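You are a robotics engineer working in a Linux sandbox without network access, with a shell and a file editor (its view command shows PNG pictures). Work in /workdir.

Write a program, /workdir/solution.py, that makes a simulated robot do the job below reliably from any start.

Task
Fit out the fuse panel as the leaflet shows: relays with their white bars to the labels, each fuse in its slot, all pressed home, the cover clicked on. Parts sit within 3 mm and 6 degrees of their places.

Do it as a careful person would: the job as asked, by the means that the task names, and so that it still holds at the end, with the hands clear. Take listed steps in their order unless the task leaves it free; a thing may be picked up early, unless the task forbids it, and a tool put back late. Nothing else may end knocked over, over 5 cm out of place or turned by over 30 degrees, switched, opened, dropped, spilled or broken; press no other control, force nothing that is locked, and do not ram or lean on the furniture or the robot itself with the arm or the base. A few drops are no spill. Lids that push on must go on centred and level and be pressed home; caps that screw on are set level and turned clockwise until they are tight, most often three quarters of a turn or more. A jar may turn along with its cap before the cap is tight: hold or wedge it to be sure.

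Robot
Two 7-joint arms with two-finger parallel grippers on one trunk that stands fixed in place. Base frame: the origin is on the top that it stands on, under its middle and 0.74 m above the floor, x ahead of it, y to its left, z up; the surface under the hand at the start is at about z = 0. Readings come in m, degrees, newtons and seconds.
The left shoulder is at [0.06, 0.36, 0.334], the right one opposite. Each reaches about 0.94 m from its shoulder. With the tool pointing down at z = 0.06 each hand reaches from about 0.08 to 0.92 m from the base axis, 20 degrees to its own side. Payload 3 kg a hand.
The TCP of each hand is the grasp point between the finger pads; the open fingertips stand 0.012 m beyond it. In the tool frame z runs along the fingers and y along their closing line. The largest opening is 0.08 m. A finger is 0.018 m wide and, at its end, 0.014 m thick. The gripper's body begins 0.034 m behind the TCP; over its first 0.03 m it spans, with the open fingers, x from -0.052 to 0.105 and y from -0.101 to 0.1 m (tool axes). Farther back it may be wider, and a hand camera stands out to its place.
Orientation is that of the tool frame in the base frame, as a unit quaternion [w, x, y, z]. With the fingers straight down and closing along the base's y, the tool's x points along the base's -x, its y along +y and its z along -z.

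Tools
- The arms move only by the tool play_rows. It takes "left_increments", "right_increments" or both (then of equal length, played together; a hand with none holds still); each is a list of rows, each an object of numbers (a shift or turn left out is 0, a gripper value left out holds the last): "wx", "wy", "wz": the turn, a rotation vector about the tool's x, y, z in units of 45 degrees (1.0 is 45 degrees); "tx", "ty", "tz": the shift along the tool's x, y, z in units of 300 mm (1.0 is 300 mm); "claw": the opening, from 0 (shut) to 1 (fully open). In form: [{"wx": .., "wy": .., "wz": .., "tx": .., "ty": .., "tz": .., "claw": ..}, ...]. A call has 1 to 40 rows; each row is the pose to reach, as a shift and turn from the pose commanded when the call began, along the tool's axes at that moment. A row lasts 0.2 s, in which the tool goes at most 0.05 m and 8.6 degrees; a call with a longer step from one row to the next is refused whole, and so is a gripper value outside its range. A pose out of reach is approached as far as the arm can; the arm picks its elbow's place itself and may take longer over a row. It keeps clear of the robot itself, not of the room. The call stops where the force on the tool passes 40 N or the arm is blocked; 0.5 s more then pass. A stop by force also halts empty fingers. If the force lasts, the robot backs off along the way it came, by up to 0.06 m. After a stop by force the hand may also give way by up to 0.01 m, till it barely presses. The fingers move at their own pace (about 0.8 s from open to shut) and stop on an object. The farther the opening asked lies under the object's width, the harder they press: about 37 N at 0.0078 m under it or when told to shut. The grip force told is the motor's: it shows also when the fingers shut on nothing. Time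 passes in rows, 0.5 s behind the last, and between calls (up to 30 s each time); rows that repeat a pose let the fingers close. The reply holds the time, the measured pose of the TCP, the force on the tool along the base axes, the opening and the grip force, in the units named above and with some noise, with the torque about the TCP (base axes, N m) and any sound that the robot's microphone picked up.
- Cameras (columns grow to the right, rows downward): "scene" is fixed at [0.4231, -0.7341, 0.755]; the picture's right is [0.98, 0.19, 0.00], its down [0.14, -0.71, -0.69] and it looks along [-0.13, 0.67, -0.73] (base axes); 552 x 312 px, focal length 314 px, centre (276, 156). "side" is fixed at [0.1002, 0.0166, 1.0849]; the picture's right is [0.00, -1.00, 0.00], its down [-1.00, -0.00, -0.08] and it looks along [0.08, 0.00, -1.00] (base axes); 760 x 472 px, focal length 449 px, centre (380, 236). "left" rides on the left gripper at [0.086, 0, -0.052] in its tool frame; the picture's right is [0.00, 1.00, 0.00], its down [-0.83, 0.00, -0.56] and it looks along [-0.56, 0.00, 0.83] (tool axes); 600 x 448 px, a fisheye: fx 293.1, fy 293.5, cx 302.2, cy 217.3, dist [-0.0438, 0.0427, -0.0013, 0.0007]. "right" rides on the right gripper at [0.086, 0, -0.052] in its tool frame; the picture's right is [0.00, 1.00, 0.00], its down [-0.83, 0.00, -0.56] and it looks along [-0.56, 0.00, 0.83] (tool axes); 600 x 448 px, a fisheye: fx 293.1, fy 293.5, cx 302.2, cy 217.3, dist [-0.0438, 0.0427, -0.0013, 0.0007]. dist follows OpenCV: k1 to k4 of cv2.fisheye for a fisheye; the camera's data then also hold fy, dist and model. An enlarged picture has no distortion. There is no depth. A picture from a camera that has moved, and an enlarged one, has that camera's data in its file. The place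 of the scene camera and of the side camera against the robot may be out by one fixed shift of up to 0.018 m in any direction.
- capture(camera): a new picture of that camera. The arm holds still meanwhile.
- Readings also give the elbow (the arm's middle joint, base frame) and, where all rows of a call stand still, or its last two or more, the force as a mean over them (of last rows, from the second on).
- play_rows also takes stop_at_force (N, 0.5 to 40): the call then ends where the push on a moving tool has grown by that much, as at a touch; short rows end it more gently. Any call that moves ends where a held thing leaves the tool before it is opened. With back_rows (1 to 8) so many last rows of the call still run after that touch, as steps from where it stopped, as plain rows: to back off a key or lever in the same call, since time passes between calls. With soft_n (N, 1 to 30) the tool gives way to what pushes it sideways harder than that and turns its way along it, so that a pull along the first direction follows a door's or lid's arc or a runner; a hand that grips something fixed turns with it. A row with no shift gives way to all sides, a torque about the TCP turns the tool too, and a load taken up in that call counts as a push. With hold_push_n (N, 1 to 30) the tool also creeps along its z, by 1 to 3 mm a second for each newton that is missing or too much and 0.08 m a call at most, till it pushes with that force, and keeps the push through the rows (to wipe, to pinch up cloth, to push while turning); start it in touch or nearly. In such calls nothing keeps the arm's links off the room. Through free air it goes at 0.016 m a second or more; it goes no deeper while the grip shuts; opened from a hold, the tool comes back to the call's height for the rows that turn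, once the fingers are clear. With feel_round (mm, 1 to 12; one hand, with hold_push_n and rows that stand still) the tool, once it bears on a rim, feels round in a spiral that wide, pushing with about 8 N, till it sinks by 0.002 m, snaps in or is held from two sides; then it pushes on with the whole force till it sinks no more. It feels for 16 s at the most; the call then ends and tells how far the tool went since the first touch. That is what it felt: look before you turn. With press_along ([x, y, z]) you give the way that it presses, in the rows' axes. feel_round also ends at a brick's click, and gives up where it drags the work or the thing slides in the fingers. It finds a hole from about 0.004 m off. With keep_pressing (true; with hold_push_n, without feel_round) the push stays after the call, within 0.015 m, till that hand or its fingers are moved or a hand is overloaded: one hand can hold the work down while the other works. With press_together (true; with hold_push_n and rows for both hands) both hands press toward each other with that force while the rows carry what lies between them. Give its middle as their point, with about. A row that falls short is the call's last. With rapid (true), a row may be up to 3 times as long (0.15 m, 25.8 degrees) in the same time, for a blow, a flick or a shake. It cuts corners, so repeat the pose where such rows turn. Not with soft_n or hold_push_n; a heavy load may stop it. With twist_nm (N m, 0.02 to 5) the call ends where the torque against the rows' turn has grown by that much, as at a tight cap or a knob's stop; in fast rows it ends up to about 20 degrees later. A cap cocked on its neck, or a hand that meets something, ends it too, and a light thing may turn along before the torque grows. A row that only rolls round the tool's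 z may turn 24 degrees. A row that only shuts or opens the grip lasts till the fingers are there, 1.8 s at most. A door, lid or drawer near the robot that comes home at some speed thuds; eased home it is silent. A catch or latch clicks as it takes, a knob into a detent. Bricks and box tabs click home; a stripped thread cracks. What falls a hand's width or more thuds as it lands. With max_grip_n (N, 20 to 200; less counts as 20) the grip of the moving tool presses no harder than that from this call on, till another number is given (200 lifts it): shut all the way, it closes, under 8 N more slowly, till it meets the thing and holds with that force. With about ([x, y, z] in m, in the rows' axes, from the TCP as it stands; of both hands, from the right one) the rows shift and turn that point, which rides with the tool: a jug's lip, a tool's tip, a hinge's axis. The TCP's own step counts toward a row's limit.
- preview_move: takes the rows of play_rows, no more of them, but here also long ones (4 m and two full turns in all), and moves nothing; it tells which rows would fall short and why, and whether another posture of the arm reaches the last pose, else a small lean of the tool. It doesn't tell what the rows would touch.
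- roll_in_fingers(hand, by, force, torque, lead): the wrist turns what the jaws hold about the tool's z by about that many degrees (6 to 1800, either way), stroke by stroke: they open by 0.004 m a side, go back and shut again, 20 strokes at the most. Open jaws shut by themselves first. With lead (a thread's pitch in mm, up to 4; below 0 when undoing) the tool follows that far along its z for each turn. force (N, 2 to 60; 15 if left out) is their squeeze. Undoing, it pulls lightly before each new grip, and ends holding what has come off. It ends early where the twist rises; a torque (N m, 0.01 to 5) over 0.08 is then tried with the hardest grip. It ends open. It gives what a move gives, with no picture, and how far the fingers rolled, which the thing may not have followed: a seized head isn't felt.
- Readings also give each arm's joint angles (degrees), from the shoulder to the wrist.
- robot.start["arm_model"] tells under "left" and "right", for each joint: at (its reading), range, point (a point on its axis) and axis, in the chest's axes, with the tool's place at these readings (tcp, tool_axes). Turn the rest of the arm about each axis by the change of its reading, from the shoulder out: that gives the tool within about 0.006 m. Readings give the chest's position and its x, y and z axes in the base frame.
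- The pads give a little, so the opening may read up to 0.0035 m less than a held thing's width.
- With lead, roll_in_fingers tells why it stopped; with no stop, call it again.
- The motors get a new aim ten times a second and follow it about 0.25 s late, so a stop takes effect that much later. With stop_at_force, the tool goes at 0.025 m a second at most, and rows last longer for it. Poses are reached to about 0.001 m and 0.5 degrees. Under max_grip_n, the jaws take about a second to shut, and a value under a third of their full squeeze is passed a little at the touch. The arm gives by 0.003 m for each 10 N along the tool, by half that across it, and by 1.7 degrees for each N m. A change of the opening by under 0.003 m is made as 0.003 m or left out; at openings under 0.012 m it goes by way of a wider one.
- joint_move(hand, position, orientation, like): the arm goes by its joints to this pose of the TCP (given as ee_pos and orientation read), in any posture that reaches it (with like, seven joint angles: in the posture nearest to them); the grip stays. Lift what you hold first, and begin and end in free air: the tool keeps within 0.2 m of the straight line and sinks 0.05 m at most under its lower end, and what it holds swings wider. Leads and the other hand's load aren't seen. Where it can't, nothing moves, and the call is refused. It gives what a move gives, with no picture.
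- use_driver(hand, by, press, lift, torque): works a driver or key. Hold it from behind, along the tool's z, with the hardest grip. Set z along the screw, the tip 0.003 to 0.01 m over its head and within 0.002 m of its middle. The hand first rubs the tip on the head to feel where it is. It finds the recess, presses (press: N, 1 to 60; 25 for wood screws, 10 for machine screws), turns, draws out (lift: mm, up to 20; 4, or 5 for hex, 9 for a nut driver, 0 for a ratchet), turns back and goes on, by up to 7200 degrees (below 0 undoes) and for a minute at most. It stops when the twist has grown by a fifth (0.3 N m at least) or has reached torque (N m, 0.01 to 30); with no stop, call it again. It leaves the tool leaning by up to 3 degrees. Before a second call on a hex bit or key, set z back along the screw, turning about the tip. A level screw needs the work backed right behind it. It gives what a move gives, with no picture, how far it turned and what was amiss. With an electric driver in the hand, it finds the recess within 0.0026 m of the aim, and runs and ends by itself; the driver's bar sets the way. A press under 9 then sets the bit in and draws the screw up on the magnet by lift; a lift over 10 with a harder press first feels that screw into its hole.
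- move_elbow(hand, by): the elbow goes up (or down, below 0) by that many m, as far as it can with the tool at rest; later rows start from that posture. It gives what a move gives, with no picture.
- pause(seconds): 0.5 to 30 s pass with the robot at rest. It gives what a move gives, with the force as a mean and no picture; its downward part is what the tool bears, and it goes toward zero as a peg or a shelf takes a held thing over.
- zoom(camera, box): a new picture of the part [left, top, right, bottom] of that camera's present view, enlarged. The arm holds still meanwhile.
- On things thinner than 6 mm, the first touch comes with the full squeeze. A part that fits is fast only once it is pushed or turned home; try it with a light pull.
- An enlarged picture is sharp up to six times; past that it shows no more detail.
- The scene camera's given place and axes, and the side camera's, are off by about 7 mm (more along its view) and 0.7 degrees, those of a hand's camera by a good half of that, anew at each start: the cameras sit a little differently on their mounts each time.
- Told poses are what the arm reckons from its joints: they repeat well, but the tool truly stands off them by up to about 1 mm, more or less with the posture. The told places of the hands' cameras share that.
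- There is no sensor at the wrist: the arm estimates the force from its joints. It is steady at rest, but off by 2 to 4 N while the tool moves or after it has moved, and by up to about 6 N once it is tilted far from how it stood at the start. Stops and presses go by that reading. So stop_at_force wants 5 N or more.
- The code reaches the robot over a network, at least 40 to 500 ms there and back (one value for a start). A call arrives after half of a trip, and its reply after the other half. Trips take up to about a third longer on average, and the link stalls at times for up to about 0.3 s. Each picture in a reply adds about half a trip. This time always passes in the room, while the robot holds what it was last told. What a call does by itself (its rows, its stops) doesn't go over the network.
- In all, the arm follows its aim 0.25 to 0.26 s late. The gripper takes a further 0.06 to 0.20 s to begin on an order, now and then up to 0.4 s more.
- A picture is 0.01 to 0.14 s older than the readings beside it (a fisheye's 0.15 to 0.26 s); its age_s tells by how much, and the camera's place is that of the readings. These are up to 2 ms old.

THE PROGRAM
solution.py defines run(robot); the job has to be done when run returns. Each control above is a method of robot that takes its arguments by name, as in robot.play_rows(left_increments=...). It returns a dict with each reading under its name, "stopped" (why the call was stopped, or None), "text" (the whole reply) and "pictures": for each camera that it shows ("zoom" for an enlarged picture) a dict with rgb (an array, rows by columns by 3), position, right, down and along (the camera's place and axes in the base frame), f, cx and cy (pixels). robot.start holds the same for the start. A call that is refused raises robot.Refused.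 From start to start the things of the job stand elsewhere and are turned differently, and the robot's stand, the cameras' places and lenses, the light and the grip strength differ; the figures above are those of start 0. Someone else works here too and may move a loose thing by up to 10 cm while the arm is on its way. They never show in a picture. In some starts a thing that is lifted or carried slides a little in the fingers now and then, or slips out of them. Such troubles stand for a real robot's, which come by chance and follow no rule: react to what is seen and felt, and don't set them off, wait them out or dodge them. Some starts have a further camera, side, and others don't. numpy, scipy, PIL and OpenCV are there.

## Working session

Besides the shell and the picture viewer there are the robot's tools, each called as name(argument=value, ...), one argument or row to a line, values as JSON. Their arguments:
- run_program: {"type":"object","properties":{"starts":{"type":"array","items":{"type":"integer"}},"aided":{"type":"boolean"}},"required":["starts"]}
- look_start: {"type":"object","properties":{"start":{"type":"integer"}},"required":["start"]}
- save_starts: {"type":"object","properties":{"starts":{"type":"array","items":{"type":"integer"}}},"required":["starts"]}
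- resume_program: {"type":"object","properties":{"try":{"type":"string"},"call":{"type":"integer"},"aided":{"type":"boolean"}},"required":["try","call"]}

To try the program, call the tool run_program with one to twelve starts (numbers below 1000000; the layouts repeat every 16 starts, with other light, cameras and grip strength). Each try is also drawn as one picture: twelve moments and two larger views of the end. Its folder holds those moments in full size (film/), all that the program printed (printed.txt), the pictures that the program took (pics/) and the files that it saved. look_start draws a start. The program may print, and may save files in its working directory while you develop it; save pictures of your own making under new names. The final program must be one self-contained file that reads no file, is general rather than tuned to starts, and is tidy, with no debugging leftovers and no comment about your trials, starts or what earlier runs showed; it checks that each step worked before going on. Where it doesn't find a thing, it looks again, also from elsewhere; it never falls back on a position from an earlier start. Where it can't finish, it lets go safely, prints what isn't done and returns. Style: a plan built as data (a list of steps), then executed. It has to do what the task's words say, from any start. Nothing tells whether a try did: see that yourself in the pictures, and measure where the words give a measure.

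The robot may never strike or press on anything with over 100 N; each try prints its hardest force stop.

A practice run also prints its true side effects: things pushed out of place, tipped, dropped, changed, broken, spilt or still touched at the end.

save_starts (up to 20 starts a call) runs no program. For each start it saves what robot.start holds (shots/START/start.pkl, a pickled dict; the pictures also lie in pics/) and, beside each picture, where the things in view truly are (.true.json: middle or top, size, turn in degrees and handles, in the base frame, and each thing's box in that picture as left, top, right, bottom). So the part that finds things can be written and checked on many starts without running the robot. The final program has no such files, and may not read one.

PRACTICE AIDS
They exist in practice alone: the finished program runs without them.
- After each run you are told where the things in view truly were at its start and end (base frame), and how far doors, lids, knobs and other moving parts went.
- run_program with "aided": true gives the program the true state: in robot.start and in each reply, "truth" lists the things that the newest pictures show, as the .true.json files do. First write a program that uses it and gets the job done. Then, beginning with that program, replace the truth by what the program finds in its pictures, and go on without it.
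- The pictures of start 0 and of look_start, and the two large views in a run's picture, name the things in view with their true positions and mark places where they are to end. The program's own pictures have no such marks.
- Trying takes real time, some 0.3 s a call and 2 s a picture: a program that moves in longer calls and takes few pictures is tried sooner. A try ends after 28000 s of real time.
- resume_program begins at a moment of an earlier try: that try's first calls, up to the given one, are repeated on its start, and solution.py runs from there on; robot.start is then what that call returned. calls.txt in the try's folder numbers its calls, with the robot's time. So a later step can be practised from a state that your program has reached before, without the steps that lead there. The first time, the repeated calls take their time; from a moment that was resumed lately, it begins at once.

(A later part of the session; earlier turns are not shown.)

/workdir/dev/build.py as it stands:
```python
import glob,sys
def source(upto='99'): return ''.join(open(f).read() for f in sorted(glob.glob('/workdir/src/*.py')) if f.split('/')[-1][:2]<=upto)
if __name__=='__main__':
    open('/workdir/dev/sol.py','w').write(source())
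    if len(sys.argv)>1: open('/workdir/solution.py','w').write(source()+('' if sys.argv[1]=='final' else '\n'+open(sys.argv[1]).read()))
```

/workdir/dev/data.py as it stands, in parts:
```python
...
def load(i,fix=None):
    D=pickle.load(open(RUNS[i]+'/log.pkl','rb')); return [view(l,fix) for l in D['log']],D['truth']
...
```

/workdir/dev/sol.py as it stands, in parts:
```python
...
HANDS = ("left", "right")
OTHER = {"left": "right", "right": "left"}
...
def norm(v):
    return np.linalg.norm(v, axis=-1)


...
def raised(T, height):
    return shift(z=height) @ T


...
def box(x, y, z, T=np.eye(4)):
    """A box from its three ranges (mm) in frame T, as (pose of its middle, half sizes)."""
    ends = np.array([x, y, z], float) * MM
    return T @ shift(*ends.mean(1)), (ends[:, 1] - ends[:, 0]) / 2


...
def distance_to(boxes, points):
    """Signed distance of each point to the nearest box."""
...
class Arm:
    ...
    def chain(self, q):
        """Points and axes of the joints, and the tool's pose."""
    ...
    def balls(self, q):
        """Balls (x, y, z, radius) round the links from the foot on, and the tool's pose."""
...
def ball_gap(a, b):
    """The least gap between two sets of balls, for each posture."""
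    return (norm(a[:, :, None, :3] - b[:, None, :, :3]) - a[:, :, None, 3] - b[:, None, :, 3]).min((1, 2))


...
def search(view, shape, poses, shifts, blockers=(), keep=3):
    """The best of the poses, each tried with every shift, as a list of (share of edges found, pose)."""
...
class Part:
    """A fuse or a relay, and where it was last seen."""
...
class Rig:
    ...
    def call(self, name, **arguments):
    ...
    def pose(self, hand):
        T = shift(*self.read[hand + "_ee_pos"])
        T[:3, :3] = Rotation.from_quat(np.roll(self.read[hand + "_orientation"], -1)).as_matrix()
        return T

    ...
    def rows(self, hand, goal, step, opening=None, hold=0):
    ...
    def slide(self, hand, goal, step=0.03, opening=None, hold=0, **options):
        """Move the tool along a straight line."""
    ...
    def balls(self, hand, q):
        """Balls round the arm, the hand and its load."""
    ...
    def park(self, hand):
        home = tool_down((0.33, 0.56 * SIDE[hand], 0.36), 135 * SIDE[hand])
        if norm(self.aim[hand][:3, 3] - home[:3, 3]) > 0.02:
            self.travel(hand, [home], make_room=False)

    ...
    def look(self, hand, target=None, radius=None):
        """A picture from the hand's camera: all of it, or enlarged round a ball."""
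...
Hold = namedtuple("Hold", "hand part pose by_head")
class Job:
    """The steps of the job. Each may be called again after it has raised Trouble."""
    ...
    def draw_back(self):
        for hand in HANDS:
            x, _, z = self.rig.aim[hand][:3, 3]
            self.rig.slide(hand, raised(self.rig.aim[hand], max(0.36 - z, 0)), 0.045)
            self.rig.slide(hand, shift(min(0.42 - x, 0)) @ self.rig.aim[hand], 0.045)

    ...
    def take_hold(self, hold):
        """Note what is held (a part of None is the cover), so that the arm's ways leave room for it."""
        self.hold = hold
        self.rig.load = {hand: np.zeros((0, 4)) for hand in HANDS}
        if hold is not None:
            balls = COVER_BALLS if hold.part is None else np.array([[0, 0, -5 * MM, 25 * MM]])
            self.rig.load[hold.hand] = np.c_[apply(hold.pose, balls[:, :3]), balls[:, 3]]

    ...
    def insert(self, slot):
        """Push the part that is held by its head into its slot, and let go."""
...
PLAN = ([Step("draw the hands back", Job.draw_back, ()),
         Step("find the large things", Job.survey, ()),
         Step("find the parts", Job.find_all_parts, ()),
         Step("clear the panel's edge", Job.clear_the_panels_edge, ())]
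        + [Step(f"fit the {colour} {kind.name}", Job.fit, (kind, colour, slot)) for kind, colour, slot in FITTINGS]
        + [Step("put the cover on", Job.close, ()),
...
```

```bash
cd /workdir && cat > dev/t_ref.py <<'E'
import pickle,re,sys,numpy as np
from collections import Counter
def joints(text):
    return {h:[float(x) for x in re.search(h+r'_joint angles: \[(.*?)\]',text).group(1).split(',')] for h in('left','right')}
def pos(text):
    return {h:[float(x) for x in re.search(h+r'_ee_pos: \[(.*?)\]',text).group(1).split(',')] for h in('left','right')}
for s in (33,34,35,36,38,39,40,42,44,45,47,48):
    calls,snap=pickle.load(open(f'runs/013_start{s}/calls.pkl','rb'))
    cnt=Counter(int(l.split()[1][1:]) for l in open(f'runs/013_start{s}/log.txt') if ' refused ' in l)
    print('==',s)
    for c,n in list(cnt.items())[:9]:
        k=c-1
        while 'left_joint' not in calls[k][2]: k-=1
        j,p=joints(calls[k][2]),pos(calls[k][2])
        nxt=calls[c] if c<len(calls) else None
        f=lambda v:'('+' '.join('%d'%round(x) for x in v)+')'; g=lambda v:'('+' '.join('%.2f'%x for x in v)+')'
        print(c,'x%d'%n,'L',f(j['left']),g(p['left']),'R',f(j['right']),g(p['right']),'->',nxt and (nxt[0]=='joint_move' and nxt[1]['hand'][0]+f(nxt[1]['like'])+g(nxt[1]['position']) or nxt[0]))
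E
python3 dev/t_ref.py; python3 - <<'E'
import pickle
c,s=pickle.load(open('/workdir/runs/013_start33/calls.pkl','rb'))
print(c[64][2])
E
```

```text
== 33
65 x6 L (-39 -40 2 151 1 69 -83) (0.33 0.56 0.36) R (32 1 34 133 15 71 54) (0.18 0.04 0.22) -> r(23 15 72 118 -13 73 12)(0.05 0.15 0.28)
67 x1 L (-39 -40 2 151 1 69 -83) (0.33 0.56 0.36) R (23 15 72 118 -13 73 12) (0.05 0.15 0.28) -> r(26 7 49 127 -15 67 -10)(0.21 0.09 0.23)
119 x1 L (14 -10 9 135 13 87 17) (0.37 0.18 0.29) R (-12 20 51 138 -30 32 70) (0.42 -0.03 0.12) -> l(29 -67 -49 147 -44 90 -40)(0.33 0.56 0.36)
120 x11 L (27 -64 -48 147 -42 88 -42) (0.33 0.56 0.36) R (-12 20 51 138 -30 32 70) (0.42 -0.03 0.12) -> r(13 38 52 113 -41 49 -2)(0.35 0.17 0.14)
207 x1 L (7 -7 13 134 7 64 17) (0.47 0.19 0.27) R (-61 -31 77 119 33 106 2) (0.40 -0.13 0.34) -> l(26 -64 -47 148 -42 87 -42)(0.33 0.56 0.36)
488 x1 L (112 -46 -97 160 43 5 -124) (0.41 0.13 0.13) R (-38 -40 2 151 1 69 -83) (0.33 -0.56 0.36) -> l(135 6 -75 153 14 26 -43)(0.29 0.01 0.13)
804 x6 L (-61 -43 21 151 15 71 -95) (0.33 0.56 0.36) R (0 6 26 104 -1 55 -116) (0.64 -0.09 0.41) -> l(-24 -28 6 150 -24 52 -74)(0.43 0.54 0.34)
813 x1 L (70 13 -73 155 -149 -24 15) (0.30 0.33 0.11) R (0 6 26 104 -1 55 -116) (0.64 -0.09 0.41) -> r(-23 -41 -12 151 -8 69 -74)(0.33 -0.56 0.36)
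814 x2 L (70 13 -73 155 -149 -24 15) (0.30 0.33 0.11) R (-22 -41 -13 151 -9 70 -73) (0.33 -0.56 0.36) -> l(-37 -8 25 146 -98 -22 -33)(0.53 0.30 0.28)
== 34
134 x4 L (-22 -41 -12 151 -9 69 -74) (0.33 0.56 0.36) R (-2 -28 -4 160 40 50 -102) (0.43 -0.33 0.27) -> r(0 -12 32 164 -107 -2 58)(0.31 -0.13 0.15)
135 x1 L (-22 -41 -12 151 -9 69 -74) (0.33 0.56 0.36) R (0 -12 32 164 -108 -2 58) (0.31 -0.13 0.15) -> r(4 -18 23 165 -103 8 50)(0.37 -0.16 0.18)
192 x1 L (79 -29 -64 163 45 24 -115) (0.41 0.17 0.20) R (-21 47 70 141 33 -11 -94) (0.41 0.08 0.14) -> l(7 -50 -36 150 -28 76 -56)(0.33 0.56 0.36)
363 x1 L (124 -49 -114 157 -44 -2 -48) (0.41 0.08 0.13) R (-42 -40 5 151 3 69 -84) (0.33 -0.56 0.36) -> l(118 -35 -95 142 -24 2 -56)(0.56 0.08 0.28)
517 x12 L (-61 -43 21 151 15 71 -95) (0.33 0.56 0.36) R (-82 -44 115 127 58 48 9) (0.51 -0.08 0.11) -> r(-67 -26 125 132 36 38 -59)(0.35 0.07 0.13)
571 x1 L (-92 59 88 163 -40 23 -56) (0.41 0.17 0.20) R (-12 42 45 134 -72 -14 4) (0.41 0.08 0.14) -> l(-66 19 58 148 -25 38 -71)(0.45 0.37 0.09)
574 x1 L (-39 -40 2 151 1 69 -83) (0.33 0.56 0.36) R (-20 54 56 142 -58 -13 -7) (0.33 0.10 0.14) -> r(-87 30 113 170 -53 36 -13)(0.29 -0.16 0.13)
589 x12 L (11 -1 24 121 -16 50 -64) (0.55 0.06 0.35) R (-42 -40 5 151 4 69 -85) (0.33 -0.56 0.36) -> l(50 36 29 111 -17 29 -31)(0.19 -0.28 0.11)
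== 35
58 x1 L (-75 -34 80 129 38 96 0) (0.43 0.22 0.27) R (-3 -24 49 142 38 86 25) (0.23 -0.05 0.28) -> r(4 -48 -33 150 -25 75 -58)(0.33 -0.56 0.36)
129 x1 L (78 -16 -39 160 85 24 -130) (0.35 0.07 0.19) R (51 5 -6 150 108 32 -147) (0.35 -0.02 0.13) -> l(-17 -42 -17 151 -12 70 -71)(0.33 0.56 0.36)
201 x1 L (0 -47 -30 150 -22 73 -61) (0.33 0.56 0.36) R (81 3 -57 155 7 23 35) (0.43 -0.21 0.12) -> r(-7 -19 40 163 91 47 -132)(0.35 -0.11 0.19)
216 x6 L (77 9 -28 146 112 35 -144) (0.36 -0.02 0.13) R (-61 -43 21 151 15 71 -95) (0.33 -0.56 0.36) -> l(23 37 44 107 -38 94 -185)(0.35 -0.03 0.14)
248 x2 L (-16 -42 -18 151 -12 70 -70) (0.33 0.56 0.36) R (-48 -23 103 146 41 36 104) (0.35 -0.02 0.14) -> r(-6 -18 38 162 89 47 -132)(0.36 -0.11 0.19)
260 x12 L (78 10 -28 145 106 32 -137) (0.36 -0.02 0.13) R (-60 -43 20 151 15 71 -95) (0.33 -0.56 0.36) -> l(22 37 44 108 -38 94 -185)(0.35 -0.03 0.14)
275 x2 L (-61 -43 21 151 15 71 -95) (0.33 0.56 0.36) R (-37 33 81 145 -53 42 -185) (0.34 -0.03 0.14) -> r(-24 23 61 136 -20 51 -168)(0.41 -0.08 0.13)
313 x12 L (-16 -42 -18 151 -13 70 -70) (0.33 0.56 0.36) R (-42 21 97 164 -50 28 14) (0.19 -0.05 0.11) -> r(-34 27 77 146 -48 37 -7)(0.35 -0.03 0.13)
326 x3 L (-16 -42 -18 151 -13 70 -70) (0.33 0.56 0.36) R (-31 22 75 147 -42 34 -12) (0.35 -0.03 0.13) -> r(-9 15 52 144 -20 29 -36)(0.38 -0.03 0.12)
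== 36
106 x1 L (7 22 72 133 -47 60 -109) (0.21 -0.09 0.17) R (10 7 25 117 16 84 30) (0.41 -0.05 0.28) -> r(26 -64 -47 148 -41 87 -42)(0.33 -0.56 0.36)
107 x11 L (6 22 72 133 -47 60 -109) (0.21 -0.09 0.17) R (24 -62 -46 148 -40 86 -44) (0.33 -0.56 0.36) -> l(-11 17 53 143 -28 72 -104)(0.32 0.17 0.11)
110 x6 L (-48 -40 10 151 7 69 -88) (0.33 0.56 0.36) R (10 -41 -2 156 -103 32 -3) (0.50 -0.33 0.46) -> l(-28 -22 19 136 -4 63 -84)(0.50 0.44 0.38)
112 x1 L (16 26 35 117 -28 51 -100) (0.44 -0.07 0.14) R (10 -42 -2 156 -103 32 -3) (0.50 -0.33 0.46) -> r(29 -67 -49 147 -44 90 -40)(0.33 -0.56 0.36)
113 x5 L (16 26 35 117 -27 51 -100) (0.44 -0.07 0.14) R (27 -65 -48 148 -42 88 -42) (0.33 -0.56 0.36) -> l(36 16 16 135 -8 30 -78)(0.37 -0.05 0.12)
158 x4 L (-73 45 89 162 -14 6 -65) (0.41 0.09 0.20) R (27 -65 -48 148 -42 88 -42) (0.33 -0.56 0.36) -> l(-50 30 87 139 -19 19 -59)(0.47 -0.01 0.25)
159 x2 L (-50 30 86 139 -20 19 -58) (0.47 -0.01 0.25) R (27 -65 -48 148 -42 88 -42) (0.33 -0.56 0.36) -> r(23 -29 -20 156 -117 20 -120)(0.51 -0.31 0.33)
160 x1 L (-50 30 86 139 -20 19 -58) (0.47 -0.01 0.25) R (21 -28 -19 156 -117 19 -119) (0.51 -0.31 0.33) -> l(-57 -9 63 142 5 43 -72)(0.52 0.32 0.21)
162 x1 L (-56 -42 16 151 12 70 -92) (0.33 0.56 0.36) R (21 -28 -19 156 -117 19 -119) (0.51 -0.31 0.33) -> r(-39 14 71 167 104 -26 -93)(0.31 -0.34 0.09)
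== 38
219 x1 L (-16 -42 -18 151 -12 70 -70) (0.33 0.56 0.36) R (-30 14 75 148 -28 31 -22) (0.35 -0.03 0.14) -> r(51 -15 -17 163 86 31 -133)(0.35 -0.11 0.19)
481 x1 L (55 -36 -60 143 -25 95 17) (0.35 0.43 0.28) R (-10 -10 87 120 -21 47 2) (0.22 0.21 0.36) -> l(29 -67 -49 147 -44 90 -40)(0.33 0.56 0.36)
483 x11 L (27 -65 -48 148 -42 88 -41) (0.33 0.56 0.36) R (-6 -12 60 107 -32 33 10) (0.43 0.18 0.59) -> r(-13 -34 7 137 -23 60 -41)(0.48 -0.46 0.48)
== 39
83 x1 L (-59 -31 84 123 39 98 7) (0.37 0.08 0.29) R (-80 -34 56 140 8 91 -38) (0.35 -0.49 0.31) -> l(-34 -40 -2 151 -1 69 -80)(0.33 0.56 0.36)
== 40
186 x1 L (76 -15 -81 160 52 39 -140) (0.40 0.28 0.13) R (-38 -40 2 152 1 68 -83) (0.33 -0.56 0.36) -> l(126 11 -73 149 23 29 -57)(0.34 0.03 0.13)
398 x2 L (-54 50 74 144 -60 47 -53) (0.41 0.13 0.09) R (-38 -40 1 151 1 69 -82) (0.33 -0.56 0.36) -> l(-36 37 61 138 -57 42 -40)(0.45 0.13 0.07)
400 x1 L (42 -42 -9 149 -81 79 20) (0.47 0.32 0.50) R (-38 -40 1 151 1 69 -82) (0.33 -0.56 0.36) -> l(22 -28 15 147 -16 49 -25)(0.43 0.13 0.35)
401 x1 L (22 -28 14 147 -16 49 -25) (0.43 0.13 0.35) R (-38 -40 1 151 1 69 -82) (0.33 -0.56 0.36) -> l(10 -17 26 147 15 36 -46)(0.44 0.08 0.29)
402 x2 L (12 -17 24 147 14 36 -46) (0.44 0.08 0.29) R (-38 -40 1 151 1 69 -82) (0.33 -0.56 0.36) -> l(-11 -10 -9 156 47 62 -52)(0.40 0.36 0.19)
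406 x1 L (-29 -2 38 163 20 62 -112) (0.25 0.28 0.10) R (-38 -40 1 151 1 69 -82) (0.33 -0.56 0.36) -> l(80 -8 -48 160 -45 60 -201)(0.34 0.27 0.13)
458 x1 L (-81 -35 104 147 60 41 -31) (0.47 0.25 0.11) R (-38 -40 2 151 1 69 -82) (0.33 -0.56 0.36) -> l(-35 -28 64 171 52 33 -20)(0.35 0.29 0.13)
503 x2 L (-56 3 69 159 -77 4 -125) (0.41 0.19 0.12) R (-38 -40 1 151 1 69 -82) (0.33 -0.56 0.36) -> l(-113 -22 79 167 -128 -27 -15)(0.25 0.42 0.11)
510 x2 L (-112 -11 84 162 -150 -22 13) (0.26 0.42 0.11) R (-38 -40 1 151 1 69 -82) (0.33 -0.56 0.36) -> l(-19 -32 -2 147 -60 61 -38)(0.40 0.62 0.42)
== 42
182 x6 L (36 -24 -9 131 -14 74 -21) (0.46 0.20 0.42) R (-35 -40 -1 151 -1 69 -80) (0.33 -0.56 0.36) -> l(2 10 -42 117 -15 82 -36)(0.39 0.71 0.28)
280 x1 L (16 -33 -50 146 -37 93 -12) (0.26 0.60 0.28) R (-52 11 48 161 -86 -27 23) (0.40 -0.19 0.17) -> l(26 -64 -47 148 -42 87 -42)(0.33 0.56 0.36)
== 44
39 x2 L (-38 -40 2 151 1 69 -82) (0.33 0.56 0.36) R (-75 42 142 149 -92 120 -29) (0.42 -0.20 0.47) -> r(-42 15 103 155 -83 118 -31)(0.39 -0.22 0.30)
41 x1 L (-38 -40 2 151 1 69 -82) (0.33 0.56 0.36) R (42 -52 -6 167 -80 124 -21) (0.31 -0.46 0.47) -> r(-30 -4 56 154 -77 114 -20)(0.41 -0.43 0.35)
72 x6 L (68 45 7 65 -3 69 -139) (0.29 -0.37 0.24) R (16 -56 -42 149 -34 80 -50) (0.33 -0.56 0.36) -> zoom
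94 x1 L (38 5 -55 122 -6 88 -16) (0.46 0.51 0.28) R (-31 22 57 139 -36 33 66) (0.48 -0.12 0.12) -> l(-8 -44 -25 151 -18 72 -65)(0.33 0.56 0.36)
95 x2 L (-8 -44 -24 150 -18 72 -65) (0.33 0.56 0.36) R (-31 22 57 139 -36 33 66) (0.48 -0.12 0.12) -> r(110 -42 -88 162 5 5 -79)(0.40 -0.09 0.19)
149 x1 L (-34 45 58 148 -51 -10 -28) (0.40 -0.00 0.13) R (-39 -40 2 151 1 69 -83) (0.33 -0.56 0.36) -> l(20 53 63 96 -23 19 -33)(0.29 -0.38 0.29)
252 x15 L (-16 28 87 137 63 -15 -127) (0.35 -0.15 0.27) R (-39 -40 2 151 1 69 -83) (0.33 -0.56 0.36) -> l(47 31 2 87 14 62 -55)(0.50 -0.19 0.25)
268 x4 L (-8 -44 -25 151 -18 72 -65) (0.33 0.56 0.36) R (-34 -16 82 159 34 28 92) (0.34 -0.11 0.13) -> r(11 -24 29 161 15 22 43)(0.40 -0.11 0.25)
408 x1 L (5 52 62 114 13 17 -150) (0.34 -0.27 0.18) R (-42 -40 5 151 4 69 -85) (0.33 -0.56 0.36) -> l(27 49 41 97 0 28 -170)(0.37 -0.30 0.14)
== 45
262 x3 L (15 -55 -41 149 -33 80 -51) (0.33 0.56 0.36) R (-53 16 88 143 -58 56 2) (0.46 -0.16 0.18) -> r(16 -26 68 171 54 30 -41)(0.17 -0.09 0.12)
509 x12 L (-54 -41 15 151 10 70 -91) (0.33 0.56 0.36) R (11 6 30 128 -21 38 -19) (0.50 -0.00 0.25) -> l(-39 41 96 167 -41 73 33)(0.12 0.19 0.11)
618 x1 L (-53 -41 14 151 10 69 -91) (0.33 0.56 0.36) R (-26 8 60 147 -8 25 -78) (0.44 -0.09 0.15) -> r(92 22 -38 127 32 48 31)(0.35 0.07 0.13)
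== 47
345 x6 L (-61 -43 21 151 15 71 -95) (0.33 0.56 0.36) R (3 -8 -6 164 -121 -3 -4) (0.37 -0.29 0.14) -> r(10 -24 -14 144 -110 0 -7)(0.55 -0.30 0.41)
381 x1 L (-92 60 87 163 -42 23 -55) (0.40 0.17 0.19) R (-14 45 47 131 -81 -10 12) (0.40 0.08 0.13) -> l(-58 13 66 149 -13 41 -77)(0.44 0.28 0.11)
387 x2 L (-38 -40 2 151 1 69 -83) (0.33 0.56 0.36) R (87 -56 -73 161 -79 56 5) (0.41 -0.22 0.20) -> r(18 -37 -27 148 -86 49 -14)(0.51 -0.52 0.44)
577 x1 L (38 38 36 103 -29 49 -183) (0.29 -0.25 0.13) R (-53 -41 14 151 10 70 -91) (0.33 -0.56 0.36) -> l(-9 -2 32 127 -16 54 -131)(0.56 0.18 0.30)
594 x1 L (-15 -42 -19 151 -13 70 -69) (0.33 0.56 0.36) R (30 -50 -51 147 -36 108 4) (0.26 -0.54 0.31) -> r(23 -49 -65 170 -63 84 -8)(0.21 -0.54 0.15)
== 48
44 x1 L (-61 -44 74 131 38 104 -12) (0.37 0.18 0.29) R (20 15 -6 103 22 80 33) (0.59 -0.16 0.30) -> l(-38 -40 1 151 1 69 -82)(0.33 0.56 0.36)
223 x1 L (47 -25 -61 160 32 47 -125) (0.41 0.32 0.19) R (4 23 46 120 58 10 -95) (0.52 0.12 0.24) -> l(-8 -44 -25 151 -18 72 -65)(0.33 0.56 0.36)
224 x1 L (-8 -44 -24 151 -17 72 -66) (0.33 0.56 0.36) R (4 23 46 120 59 10 -95) (0.52 0.12 0.24) -> r(85 4 -26 150 4 26 -35)(0.29 0.01 0.13)
329 x2 L (-81 -51 37 149 29 77 -108) (0.33 0.56 0.36) R (67 26 -13 116 13 52 -89) (0.37 0.10 0.12) -> r(88 29 -27 115 20 40 -42)(0.35 0.17 0.13)
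524 x36 L (19 28 47 124 -32 41 -182) (0.29 -0.15 0.13) R (-39 -40 2 151 1 69 -83) (0.33 -0.56 0.36) -> l(-4 6 35 131 -17 51 -159)(0.50 0.12 0.21)
t: 129.2
left_ee_pos: [0.3299, 0.5602, 0.3602]
left_orientation: [0.0, 0.381, 0.925, -0.001]
left_ft_force: [2.2, -0.2, -0.3]
left_moment: [0.0, 0.18, -0.16]
left_opening: 0.0799
left_grip_force: 0.2
left_joint angles: [-38.7, -39.9, 1.9, 151.1, 1.3, 68.8, -82.6]
left_elbow: [-0.0472, 0.2712, 0.6289]
right_ee_pos: [0.1838, 0.0398, 0.2221]
right_orientation: [-0.211, -0.037, 0.968, -0.129]
right_ft_force: [0.0, -1.2, 0.0]
right_moment: [0.01, -0.08, 0.22]
right_opening: 0.0799
right_grip_force: 0.0
right_joint angles: [32.3, 0.9, 34.2, 133.1, 15.4, 71.4, 54.0]
right_elbow: [0.0969, -0.2821, 0.6492]
chest position: [-0.0002, -0.0002, 0.334]
chest axes: [[1.0, 0.0, 0.0], [0.0, 1.0, 0.0], [0.0, 0.0, 1.0]]
```

```bash
cd /workdir && cat dev/fake.py dev/data.py dev/world.py dev/sheet.py; ls runs/013_start33 | head -20; ls runs/013_start33 | wc -l
```

```text
"""Kinematic stand-in: runs the job's planning on a layout's true poses."""
import sys,pickle,time,traceback; sys.path.insert(0,'/workdir/dev')
import numpy as np, sol as S
from world import world
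from layouts import layout
from scipy.spatial.transform import Rotation
MM=0.001
class Refused(Exception): pass
class Fake:
    Refused=Refused
    def __init__(s,i):
        s.start=pickle.load(open(f'/workdir/shots/{i}/start.pkl','rb')); chest=np.array(s.start['chest position'])
        s.arm={h:S.Arm(s.start['arm_model'][h],chest) for h in S.HANDS}
        s.q={h:np.radians(s.start[h+'_joint angles']) for h in S.HANDS}; s.open={h:0.08 for h in S.HANDS}
        s.T={h:s.arm[h].chain(s.q[h][None])[2][0] for h in S.HANDS}; s.n=0; s.nj=0; s.short=0
    def reply(s,text=''):
        r={'stopped':None,'text':text}; s.n+=1
        for h in S.HANDS:
            r[h+'_ee_pos']=s.T[h][:3,3].tolist(); r[h+'_orientation']=np.roll(Rotation.from_matrix(s.T[h][:3,:3]).as_quat(),1).tolist()
            r[h+'_joint angles']=np.degrees(s.q[h]).tolist(); r[h+'_opening']=s.open[h]; r[h+'_ft_force']=[0,0,0]
        return r
    def joint_move(s,hand,position,orientation,like):
        T=S.shift(*position); T[:3,:3]=Rotation.from_quat(np.roll(orientation,-1)).as_matrix(); s.T[hand]=T; s.q[hand]=np.radians(like); s.nj+=1; return s.reply()
    def play_rows(s,**k):
        for h in S.HANDS:
            rows=k.get(h+'_increments')
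            if not rows: continue
            T0=s.T[h]; prev=np.zeros(6)
            for j,r in enumerate(rows):
                v=np.array([r[a] for a in('tx','ty','tz','wx','wy','wz')])*([0.3]*3+[np.pi/4]*3)
                assert S.norm(v[:3]-prev[:3])<0.05 and S.norm(v[3:]-prev[3:])<np.radians(8.6); prev=v
                if j%4==0 or j==len(rows)-1: q,ok=s.arm[h].solve(T0@S.twist(v),s.q[h][None],80); s.q[h]=q[0]
            if not ok[0]: s.short+=1; s.out.append('SHORT:%s:%s:%s'%(h,'>'.join(f.name for f in traceback.extract_stack()[-6:-4]),np.degrees(s.q[h]).round().astype(int).tolist()))
            s.T[h]=T0@S.twist(v)
            if 'claw' in r: s.open[h]=r['claw']*0.08 or s.width()
        return s.reply('snap')
def play(i,verbose=False):
    parts,fixed,full,P,H=world(i); L=layout(i); R=Fake(i); out=R.out=[]; J=[None]
    def DEBUG(tag,view,info,thing=None,*a):
        if tag=='step': J[0]=thing
        if tag in('restage','direct'): out.append(f"{'R' if tag=='restage' else ''}{info[0][4:7]}{info[0].split()[2][0]}{info[1][0].upper()}{info[2]:.1f}"+(f'@{info[3]:.0f}' if 'cov' in info[0] else ''))
        if tag=='trouble':
            out.append('!!'+info); pickle.dump((R.q,R.T),open(f'/tmp/fake{i}.pkl','wb'))
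            if verbose: raise SystemExit
    S.DEBUG=DEBUG
    R.width=lambda: 0.0283 if len(J[0].scene.seated)<11 else 0.0155
    def survey(self):
        sc=self.scene; sc.panel=P; sc.holder=H; c=L['cover']; sc.cover=S.shift(*c['centre'][:2],0.043)@S.turn('z',c['yaw'])
        n=len(S.PANEL_BOXES)+len(S.HOLDER.boxes)+2; sc.surroundings=fixed[n:n+2]; sc.loose=parts
        for kind,colour in sc.missing(): sc.loose.append(S.Part(kind,kind.resting(H[:3,3]+[0.15,0.16,0],0,kind.rests[0]),colour))
        for h in S.HANDS: self.rig.park(h)
    S.PLAN[1]=S.PLAN[1]._replace(action=survey)
    S.Rig.look=lambda *a:None
    S.Scene.look_again=lambda *a:True
    S.Scene.part_in_hand=lambda s,h,k,held:held
    S.Scene.part_on_offer=lambda s,h,k,pose:(pose,np.eye(4))
    S.Scene.slot_seen=lambda s,h,slot,c:s.panel@slot
    S.Scene.height_in_slot=lambda *a:0
    S.Scene.cover_seen=lambda s,h,T,r:T
    S.Scene.cover_over_panel=lambda s,h,held:(held,s.panel)
    if not hasattr(S.Job,'_let'):
        S.Job._let=S.Job.let_go
        def let(self): self.scene.last=self.rig.pose(self.hold.hand)@self.hold.pose; S.Job._let(self)
        S.Job.let_go=let
    def identify(s,view,place,kinds,reach):
        T=s.last; k=kinds[0]; return S.Part(k,k.resting(T[:3,3],S.HOLDER_TOP,S.turn('z',S.heading(T[:3,2])-90)@k.rests[0]),None)
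    S.Scene.identify=identify
    t0=time.time(); S.print=lambda *a:None
    try: S.run(R)
    except SystemExit: pass
    print(i,' '.join(out),'| calls',R.n,'jm',R.nj,'short',R.short,'%.0fs'%(time.time()-t0),flush=True)
    return J[0]
if __name__=='__main__':
    for i in eval(sys.argv[1]): play(i)
import sys,glob,pickle; sys.path.insert(0,'/workdir/dev')
import numpy as np, cv2
import sol as S
from sheet import sheet
RUNS=sorted(glob.glob('/workdir/runs/00[89]_start*')+glob.glob('/workdir/runs/010_start*'),key=lambda r:int(r.split('start')[-1])%16)
def view(l,fix=None):
    v=S.View(l['data'],l['told'] if fix is None else l['told']@fix[l['hand']])
    for k in('hand','told','tool','opening','tag'): setattr(v,k,l.get(k))
    v.truth=l.get('truth'); v.hand_boxes=S.placed(v.tool,S.grown(S.hand_boxes(v.opening),0.003)); return v
def load(i,fix=None):
    D=pickle.load(open(RUNS[i]+'/log.pkl','rb')); return [view(l,fix) for l in D['log']],D['truth']
def draw(v,shape,T,blockers=(),col=(0,255,0),up=1,im=None):
    if im is None: im=cv2.resize(v.rgb,None,fx=up,fy=up,interpolation=cv2.INTER_CUBIC)
    for p in shape.outline(v,T,blockers)[1]:
        q=((p+0.5)*up-0.5)*16; cv2.circle(im,(int(round(q[0])),int(round(q[1]))),20,col,-1,cv2.LINE_AA,4)
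    return im
def holder_of(T):
    return np.array([t for t in T if 'holder' in t['name']][0]['centre'])
def edge_offsets(v,shape,T,blockers=(),reach=0.0008):
    """model point, normal px, offset px, strength"""
    pts,px,n,sg=shape.outline(v,T,blockers); sc=v.scale(T[:3,3]); dx,dy=v.slopes(round(max(1.3,0.14e-3*sc),1)); w=reach*sc
    o=np.arange(-np.ceil(w),np.ceil(w)+.01,0.1); line=px[:,None]+n[:,None]*o[:,None]
    a=S.sample(dx,line)*n[:,None,:1]+S.sample(dy,line)*n[:,None,1:]
    st=np.where(sg[:,None]!=0,-sg[:,None]*a.sum(-1)/3**.5,S.norm(a)); W=np.maximum(st-0.6*st.max(1,keepdims=True),0)+1e-12
    off=(W*o).sum(1)/W.sum(1)
    J=np.array([((v.pixels(S.apply(T,pts+e*1e-3))-px)*n).sum(1) for e in np.eye(3)]).T
    return pts,J,off,st.max(1),sg
from data import *
from layouts import layout
MM=0.001
def world(i):
    FIX=pickle.load(open('/workdir/dev/fix.pkl','rb')); OUT=pickle.load(open('/workdir/dev/parts.pkl','rb')); L=layout(i)
    V,T=load(i); parts=[]
    for ii,k,n,sc,so,X,d,dy in OUT:
        if ii==i:
            K=S.FUSE if n=='fuse' else S.RELAY; X=X.copy(); X[:2,3]-=d[:2]/1000; yaw=S.heading(X[:3,2])
            parts.append(S.Part(K,S.shift(X[0,3],X[1,3],K.half[1])@S.turn('z',yaw-90)@S.turn('x',-90),V[k].truth['name'].split()[0]))
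    P=S.shift(L['panel'][0],L['panel'][1]-0.001,0.033); H=S.shift(*L['holder'],0.018); lt=L['leaf']; c=L['cover']
    foot=S.shift(*lt['centre'][:2])@S.turn('z',lt['yaw']+90)@S.shift(-0.0965)
    fixed=S.placed(P,S.PANEL_BOXES)+S.placed(H,S.HOLDER.boxes)+S.placed(S.shift(*c['centre'][:2],0.043)@S.turn('z',c['yaw']),S.COVER_BOXES)+S.placed(S.shift(H[0,3]-0.015,H[1,3]+0.295),S.TRAY_BOXES)+[S.box((0,120),(-220,220),(-10,305),foot@S.turn('y',27))]+S.ROBOT_POST+S.ARM_FEET
    full=[b for K,sl in((S.FUSE,S.FUSE_SLOTS),(S.RELAY,S.RELAY_SLOTS)) for s in sl for b in S.placed(P@s@S.shift(z=K.half[2]),[K.body])]
    return parts,fixed,full,P,H
if __name__=='__main__':
    import time
    for i in range(16):
        parts,fixed,full,P,H=world(i); out=[]; t0=time.time()
        for p in parts:
            oth=[b for q in parts if q is not p for b in q.boxes()]
            d=S.grasps(p,fixed+full+oth,True)
            if d and d[0].cost<1.5: continue
            f=lambda g:'%.1f'%g[0].cost if g else '--'
            a=S.grasps(p,fixed+oth,False)
            out.append(f"{p.colour[:3]}{p.kind.name[0]} d{f(d)} d0{f(S.grasps(p,fixed+oth,True))} any{f(a)} alone{f(S.grasps(p,fixed,False)) if not a or a[0].cost>1.5 else ''} full{f(S.grasps(p,fixed+full+oth,False))}")
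        print(i,len(parts),' | '.join(out),'%.1fs'%(time.time()-t0))
import sys,pickle,cv2,numpy as np
def sheet(ims,out,cols=4,size=450,labels=None):
    t=[]
    for k,i in enumerate(ims):
        s=size/max(i.shape[:2]); i=cv2.resize(i,None,fx=s,fy=s,interpolation=cv2.INTER_AREA if s<1 else cv2.INTER_CUBIC)
        if i.ndim==2: i=np.dstack([i]*3)
        c=np.zeros((size,size,3),np.uint8); c[:i.shape[0],:i.shape[1]]=i[:size,:size]
        if labels: cv2.putText(c,str(labels[k]),(3,14),0,0.5,(255,255,0),1)
        t.append(c)
    while len(t)%cols: t.append(np.zeros_like(t[0]))
    cv2.imwrite(out,np.vstack([np.hstack(t[i:i+cols]) for i in range(0,len(t),cols)])[...,::-1])
if __name__=='__main__':
    L=pickle.load(open(sys.argv[1],'rb')); idx=eval(sys.argv[2]) if len(sys.argv)>2 else range(len(L))
    sheet([L[i]['rgb'] for i in idx],'/workdir/v/a.png',int(sys.argv[3]) if len(sys.argv)>3 else 4,int(sys.argv[4]) if len(sys.argv)>4 else 450,[f"{i} {L[i].get('tag','')}" for i in idx])
calls.pkl
calls.txt
d000_overview.jpg
d001_overview.jpg
d002_overview.jpg
d003_overview.jpg
d004_overview.jpg
d005_overview.jpg
d006_overview.jpg
d007_overview.jpg
d008_overview.jpg
d009_flat.jpg
d010_flat.jpg
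d011_identify.jpg
d012_identify.jpg
d013_identify.jpg
d014_identify.jpg
d015_identify.jpg
d016_identify.jpg
d017_identify.jpg
268
```

```bash
cd /workdir && cat > dev/replay.py <<'E'
import sys,pickle,glob; sys.path.insert(0,'/workdir/dev')
import numpy as np, sol as S
from collections import Counter
class Refused(Exception): pass
class Stub:
    Refused=Refused
    def __init__(s,start): s.start=start; s.asked=[]
    def joint_move(s,**a): s.asked.append(a); raise Refused('stub')
    def play_rows(s,**a): raise Refused('stub rows')
def load(run): return pickle.load(open(glob.glob('/workdir/runs/%s/calls.pkl'%run)[0],'rb'))
def restore(run,sn):
    n=int(run.split('start')[-1]); R=Stub(pickle.load(open(f'/workdir/shots/{n%16}/start.pkl','rb')))
    S.DEBUG=lambda *a:None
    J=S.Job(R); sc=J.scene; J.rig.read=dict(sn['read']); J.rig.aim=dict(sn['aim']); J.rig.camera_fix=sn['fix']
    for k in('panel','holder','cover','surroundings','clutter'): setattr(sc,k,sn[k])
    def P(p):
        x=S.Part({'fuse':S.FUSE,'relay':S.RELAY}[p[0]],p[2],p[1]); x.setbacks=Counter(p[3]); x.home=p[4]; return x
    sc.loose=[P(p) for p in sn['loose']]; sc.seated=[P(p) for p in sn['seated']]
    if sn['hold']: h=sn['hold']; J.take_hold(S.Hold(h[0],h[1] and P(h[1]),h[2],h[3]))
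    return J,R
E
cat > dev/t_ref2.py <<'E'
from replay import *
f=lambda v:'('+' '.join('%d'%round(x) for x in v)+')'; g=lambda v:'('+' '.join('%.2f'%x for x in v)+')'
for s in (33,34,35,36,44,45,47,48):
    run='013_start%d'%s; calls,snap=load(run); seen=set(); step=None; n=0
    for sn in snap:
        if ':' not in sn['info']: step=sn; continue
        if 'no way' in sn['info'] and sn['call'] not in seen and n<2:
            seen.add(sn['call']); J,R=restore(run,sn); n+=1
            k=[i for i,x in enumerate([x for x in snap if ':' not in x['info']]) if x is step][0]; st=S.PLAN[k]
            J.rig.park=lambda h:None
            try: st.action(J,*st.arguments)
            except S.Trouble as e: pass
            print(s,sn['call'],sn['info'],'hold',sn['hold'] and sn['hold'][0])
            for a in R.asked[:6:2]:
                h=a['hand']; q0=J.rig.joints(h); q1=np.radians(a['like']); q=np.linspace(q0,q1,30); T=J.rig.arm[h].chain(q)[2]; p=T[:,:3,3]
                d=p-p[0]; u=(p[-1]-p[0])/S.norm(p[-1]-p[0]); off=S.norm(d-np.outer(np.clip(d@u,0,S.norm(p[-1]-p[0])),u)).max()
                b,_=J.rig.balls(h,q); post=(S.distance_to(S.ROBOT_POST,b[:,S.ELBOW:,:3])-b[:,S.ELBOW:,3]).min(1); own=S.ball_gap(b[:,:S.UPPER_ARM+1],b[:,S.WRIST:])
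                print('   ',h[0],f(np.degrees(q0)),g(p[0]),'->',f(a['like']),g(a['position']),'off %.3f sink %.3f post %.3f(%.3f %.3f) own %.3f(%.3f %.3f)'%(off,min(p[0,2],p[-1,2])-p[:,2].min(),post.min(),post[0],post[-1],own.min(),own[0],own[-1]))
E
cd dev && OMP_NUM_THREADS=1 python3 t_ref2.py
```

```text
33 120 fit the grey relay: no way for the right arm hold right
    r (-12 20 51 138 -30 32 70) (0.42 -0.03 0.12) -> (-27 48 65 134 -74 1 4) (0.40 0.09 0.19) off 0.030 sink 0.004 post 0.248(0.249 0.252) own 0.210(0.210 0.223)
    r (-12 20 51 138 -30 32 70) (0.42 -0.03 0.12) -> (-24 42 62 138 -55 -4 -11) (0.40 0.09 0.19) off 0.025 sink 0.002 post 0.248(0.249 0.252) own 0.206(0.210 0.206)
    r (-12 20 51 138 -30 32 70) (0.42 -0.03 0.12) -> (-23 41 63 139 -47 -5 -17) (0.40 0.09 0.19) off 0.025 sink 0.002 post 0.247(0.249 0.252) own 0.199(0.210 0.199)
33 804 fit the green fuse: no way for the right arm hold None
    l (-61 -43 21 151 15 71 -95) (0.33 0.56 0.36) -> (-34 -32 0 154 -15 51 -72) (0.36 0.60 0.32) off 0.011 sink 0.000 post 0.104(0.104 0.189) own 0.154(0.154 0.174)
    l (-61 -43 21 151 15 71 -95) (0.33 0.56 0.36) -> (-43 -32 7 147 -21 52 -74) (0.37 0.65 0.38) off 0.010 sink 0.000 post 0.104(0.104 0.172) own 0.154(0.154 0.204)
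    l (-61 -43 21 151 15 71 -95) (0.33 0.56 0.36) -> (-33 -32 -1 161 -30 51 -80) (0.32 0.60 0.27) off 0.017 sink 0.000 post 0.104(0.104 0.191) own 0.135(0.154 0.135)
34 135 fit the grey relay: no way for the right arm hold None
    l (-22 -41 -12 151 -9 69 -74) (0.33 0.56 0.36) -> (-9 2 22 123 -33 56 -125) (0.61 0.30 0.30) off 0.061 sink 0.000 post 0.196(0.196 0.296) own 0.167(0.167 0.300)
    l (-22 -41 -12 151 -9 69 -74) (0.33 0.56 0.36) -> (4 -12 23 143 -26 68 -111) (0.44 0.26 0.26) off 0.042 sink 0.000 post 0.196(0.196 0.239) own 0.167(0.167 0.208)
    l (-22 -41 -12 151 -9 69 -74) (0.33 0.56 0.36) -> (27 -3 16 135 -33 54 -149) (0.46 0.08 0.26) off 0.096 sink 0.000 post 0.196(0.196 0.246) own 0.167(0.167 0.259)
34 517 fit the red fuse: no way for the right arm hold right
    r (-82 -44 115 127 58 48 9) (0.51 -0.08 0.11) -> (-49 41 82 155 -4 -2 -64) (0.41 -0.01 0.19) off 0.102 sink 0.000 post 0.083(0.083 0.254) own 0.108(0.261 0.108)
    r (-82 -44 115 127 58 48 9) (0.51 -0.08 0.11) -> (-49 45 75 152 -40 -1 -36) (0.41 -0.01 0.19) off 0.127 sink 0.000 post 0.083(0.083 0.254) own 0.124(0.261 0.124)
    r (-82 -44 115 127 58 48 9) (0.51 -0.08 0.11) -> (-50 48 74 150 -54 2 -24) (0.41 -0.01 0.19) off 0.136 sink 0.000 post 0.083(0.083 0.254) own 0.136(0.261 0.136)
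35 216 fit the brown relay: no way for the left arm hold left
    l (77 9 -28 146 112 35 -144) (0.35 -0.02 0.13) -> (75 49 -10 75 9 57 -26) (0.34 -0.33 0.13) off 0.023 sink 0.000 post 0.109(0.187 0.109) own 0.192(0.192 0.424)
    l (77 9 -28 146 112 35 -144) (0.35 -0.02 0.13) -> (68 48 0 75 0 57 -22) (0.34 -0.33 0.13) off 0.018 sink 0.001 post 0.129(0.187 0.129) own 0.192(0.192 0.423)
    l (77 9 -28 146 112 35 -144) (0.35 -0.02 0.13) -> (66 48 2 75 -2 57 -21) (0.34 -0.33 0.13) off 0.021 sink 0.001 post 0.135(0.187 0.135) own 0.192(0.192 0.423)
35 260 fit the brown relay: no way for the left arm hold left
    l (78 10 -28 145 106 32 -137) (0.35 -0.03 0.13) -> (75 49 -10 75 9 57 -26) (0.34 -0.33 0.13) off 0.025 sink 0.000 post 0.109(0.189 0.109) own 0.196(0.196 0.424)
    l (78 10 -28 145 106 32 -137) (0.35 -0.03 0.13) -> (68 48 0 75 0 57 -22) (0.34 -0.33 0.13) off 0.018 sink 0.000 post 0.129(0.189 0.129) own 0.196(0.196 0.423)
    l (78 10 -28 145 106 32 -137) (0.35 -0.03 0.13) -> (66 48 2 75 -2 57 -21) (0.34 -0.33 0.13) off 0.020 sink 0.001 post 0.135(0.189 0.135) own 0.196(0.196 0.423)
36 107 fit the grey relay: no way for the left arm hold None
    l (6 22 72 133 -47 60 -109) (0.21 -0.09 0.17) -> (38 36 42 113 -35 44 -102) (0.18 -0.24 0.12) off 0.011 sink 0.000 post 0.125(0.125 0.165) own 0.224(0.224 0.332)
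    l (6 22 72 133 -47 60 -109) (0.21 -0.09 0.17) -> (34 39 46 112 -39 46 -100) (0.18 -0.24 0.12) off 0.013 sink 0.000 post 0.125(0.125 0.168) own 0.224(0.224 0.333)
    l (6 22 72 133 -47 60 -109) (0.21 -0.09 0.17) -> (44 33 36 113 -29 42 -106) (0.18 -0.24 0.12) off 0.008 sink 0.000 post 0.125(0.125 0.159) own 0.224(0.224 0.330)
36 110 fit the grey relay: no way for the right arm hold None
    l (-48 -40 10 151 7 69 -88) (0.33 0.56 0.36) -> (-8 -8 14 142 -7 56 -90) (0.48 0.34 0.23) off 0.033 sink 0.000 post 0.128(0.128 0.272) own 0.168(0.168 0.225)
    l (-48 -40 10 151 7 69 -88) (0.33 0.56 0.36) -> (-13 2 27 126 -17 58 -92) (0.57 0.27 0.26) off 0.053 sink 0.000 post 0.128(0.128 0.297) own 0.168(0.168 0.289)
    l (-48 -40 10 151 7 69 -88) (0.33 0.56 0.36) -> (6 16 26 132 -6 55 -108) (0.43 0.12 0.12) off 0.094 sink 0.000 post 0.128(0.128 0.304) own 0.168(0.168 0.262)
44 252 fit the blue fuse: no way for the left arm hold left
    l (-16 28 87 137 63 -15 -127) (0.35 -0.15 0.27) -> (77 38 -8 94 6 49 -23) (0.29 -0.29 0.13) off 0.025 sink 0.012 post 0.109(0.179 0.109) own 0.203(0.203 0.384)
    l (-16 28 87 137 63 -15 -127) (0.35 -0.15 0.27) -> (70 38 1 94 -1 48 -19) (0.29 -0.29 0.13) off 0.039 sink 0.004 post 0.129(0.179 0.129) own 0.203(0.203 0.384)
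    l (-16 28 87 137 63 -15 -127) (0.35 -0.15 0.27) -> (69 38 2 94 -2 48 -18) (0.29 -0.29 0.13) off 0.041 sink 0.003 post 0.132(0.179 0.132) own 0.203(0.203 0.384)
44 410 fit the yellow fuse: no way for the left arm hold left
    l (32 51 36 74 -3 27 -165) (0.50 -0.37 0.28) -> (49 50 31 79 -28 58 -184) (0.29 -0.34 0.13) off 0.023 sink 0.000 post 0.180(0.256 0.180) own 0.416(0.426 0.416)
    l (32 51 36 74 -3 27 -165) (0.50 -0.37 0.28) -> (54 49 25 79 -22 57 -187) (0.29 -0.34 0.13) off 0.023 sink 0.000 post 0.167(0.256 0.167) own 0.416(0.426 0.416)
    l (32 51 36 74 -3 27 -165) (0.50 -0.37 0.28) -> (44 53 39 78 -36 61 -181) (0.29 -0.34 0.13) off 0.022 sink 0.000 post 0.196(0.256 0.196) own 0.417(0.426 0.417)
45 509 fit the yellow fuse: no way for the right arm hold None
    r (11 6 30 128 -21 38 -19) (0.50 -0.00 0.25) -> (36 32 47 124 -38 39 3) (0.12 0.19 0.11) off 0.045 sink 0.000 post 0.099(0.263 0.099) own 0.279(0.279 0.284)
    r (11 6 30 128 -21 38 -19) (0.50 -0.00 0.25) -> (35 33 49 124 -40 40 4) (0.12 0.19 0.11) off 0.045 sink 0.000 post 0.100(0.263 0.100) own 0.279(0.279 0.283)
    r (11 6 30 128 -21 38 -19) (0.50 -0.00 0.25) -> (41 29 42 125 -33 37 0) (0.12 0.19 0.11) off 0.045 sink 0.000 post 0.094(0.263 0.094) own 0.279(0.279 0.285)
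47 345 fit the red fuse: no way for the right arm hold None
    l (-61 -43 21 151 15 71 -95) (0.33 0.56 0.36) -> (-2 -2 59 139 -17 72 -85) (0.31 0.08 0.20) off 0.097 sink 0.000 post 0.105(0.105 0.219) own 0.154(0.154 0.192)
    l (-61 -43 21 151 15 71 -95) (0.33 0.56 0.36) -> (-19 -5 25 138 4 63 -83) (0.48 0.31 0.23) off 0.035 sink 0.000 post 0.105(0.105 0.280) own 0.154(0.154 0.237)
    l (-61 -43 21 151 15 71 -95) (0.33 0.56 0.36) -> (-16 -14 20 131 -6 62 -73) (0.54 0.34 0.34) off 0.030 sink 0.000 post 0.105(0.105 0.246) own 0.154(0.154 0.271)
48 524 put the cover on: no way for the left arm hold None
    l (19 28 47 124 -32 41 -182) (0.29 -0.15 0.13) -> (53 43 24 90 -31 38 -148) (0.29 -0.35 0.15) off 0.012 sink 0.000 post 0.171(0.171 0.173) own 0.284(0.284 0.393)
    l (19 28 47 124 -32 41 -182) (0.29 -0.15 0.13) -> (57 42 19 91 -26 37 -151) (0.29 -0.35 0.15) off 0.013 sink 0.000 post 0.161(0.171 0.161) own 0.284(0.284 0.392)
    l (19 28 47 124 -32 41 -182) (0.29 -0.15 0.13) -> (60 41 14 91 -21 36 -154) (0.29 -0.35 0.15) off 0.015 sink 0.000 post 0.150(0.171 0.150) own 0.284(0.284 0.391)
```

```bash
cd /workdir && cat > dev/e_ref.py <<'E'
def DEBUG(*a): pass
def run(robot):
    job=Job(robot); rig=job.rig; job.draw_back()
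    job.scene.surroundings=[box((570,900),(-900,900),(0,280)),box((0,900),(-900,900),(0,70))]
    f=lambda v:'('+' '.join('%d'%round(x) for x in v)+')'
    def go(h,q,like=True):
        q=np.radians(q); T=rig.arm[h].chain(q[None])[2][0]
        a=dict(hand=h,position=T[:3,3].tolist(),orientation=np.roll(Rotation.from_matrix(T[:3,:3]).as_quat(),1).tolist())
        if like: a['like']=np.degrees(q).tolist()
        try: r=rig.call('joint_move',**a); rig.aim[h]=rig.pose(h); print('  ok',like,h,f(np.degrees(q)),'->',f(r[h+'_joint angles']),r['stopped']); return True
        except Trouble as e: print('  NO',like,h,f(np.degrees(q)),T[:3,3].round(2),str(e)[-40:]); return False
    def prev(h,q):
        T=rig.arm[h].chain(np.radians(q)[None])[2][0]; rows=rig.rows(h,T,0.03)
        r=robot.preview_move(**{h+'_increments':rows}); print('  preview',len(rows),r['text'][:600].replace('\n',' | ')); return T
    PARK=(-38,-40,2,151,1,69,-83)
    for h in HANDS: rig.park(h)
    for h,other,q0,q1 in [('right',(27,-64,-48,147,-42,88,-42),(-12,20,51,138,-30,32,70),(-27,48,65,134,-74,1,4)),
                    ('right',PARK,(-12,20,51,138,-30,32,70),(-49,41,82,155,-4,-2,-64)),
                    ('right',PARK,(11,6,30,128,-21,38,-19),(36,32,47,124,-38,39,3)),
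                    ('left',(-61,-43,21,151,15,71,-95),(19,28,47,124,-32,41,-182),(53,43,24,90,-31,38,-148)),
                    ('left',(24,-62,-46,148,-40,86,-44),(6,22,72,133,-47,60,-109),(38,36,42,113,-35,44,-102))]:
        print('case',h,q0,q1)
        go(OTHER[h],other); go(h,q0)
        T=prev(h,q1)
        if not go(h,q1):
            for s in (0.25,0.5,0.75,0.9,1.0):
                if not go(h,np.array(q0)+s*(np.array(q1)-q0)): break
            T=prev(h,q1)
            r=rig.slide(h,T,0.03); print('  slide',r['stopped'],[l for l in r['text'].split('\n') if 'short' in l],f(r[h+'_joint angles']),r[h+'_ee_pos'],r[h+'_elbow'])
            rig.look(OTHER[h]); robot.capture(camera='scene')
        rig.slide(h,raised(rig.aim[h],0.1)); 
        try: rig.park(h)
        except Trouble as e: print(e)
E
python3 dev/build.py dev/e_ref.py
```

```text
(no output)
```

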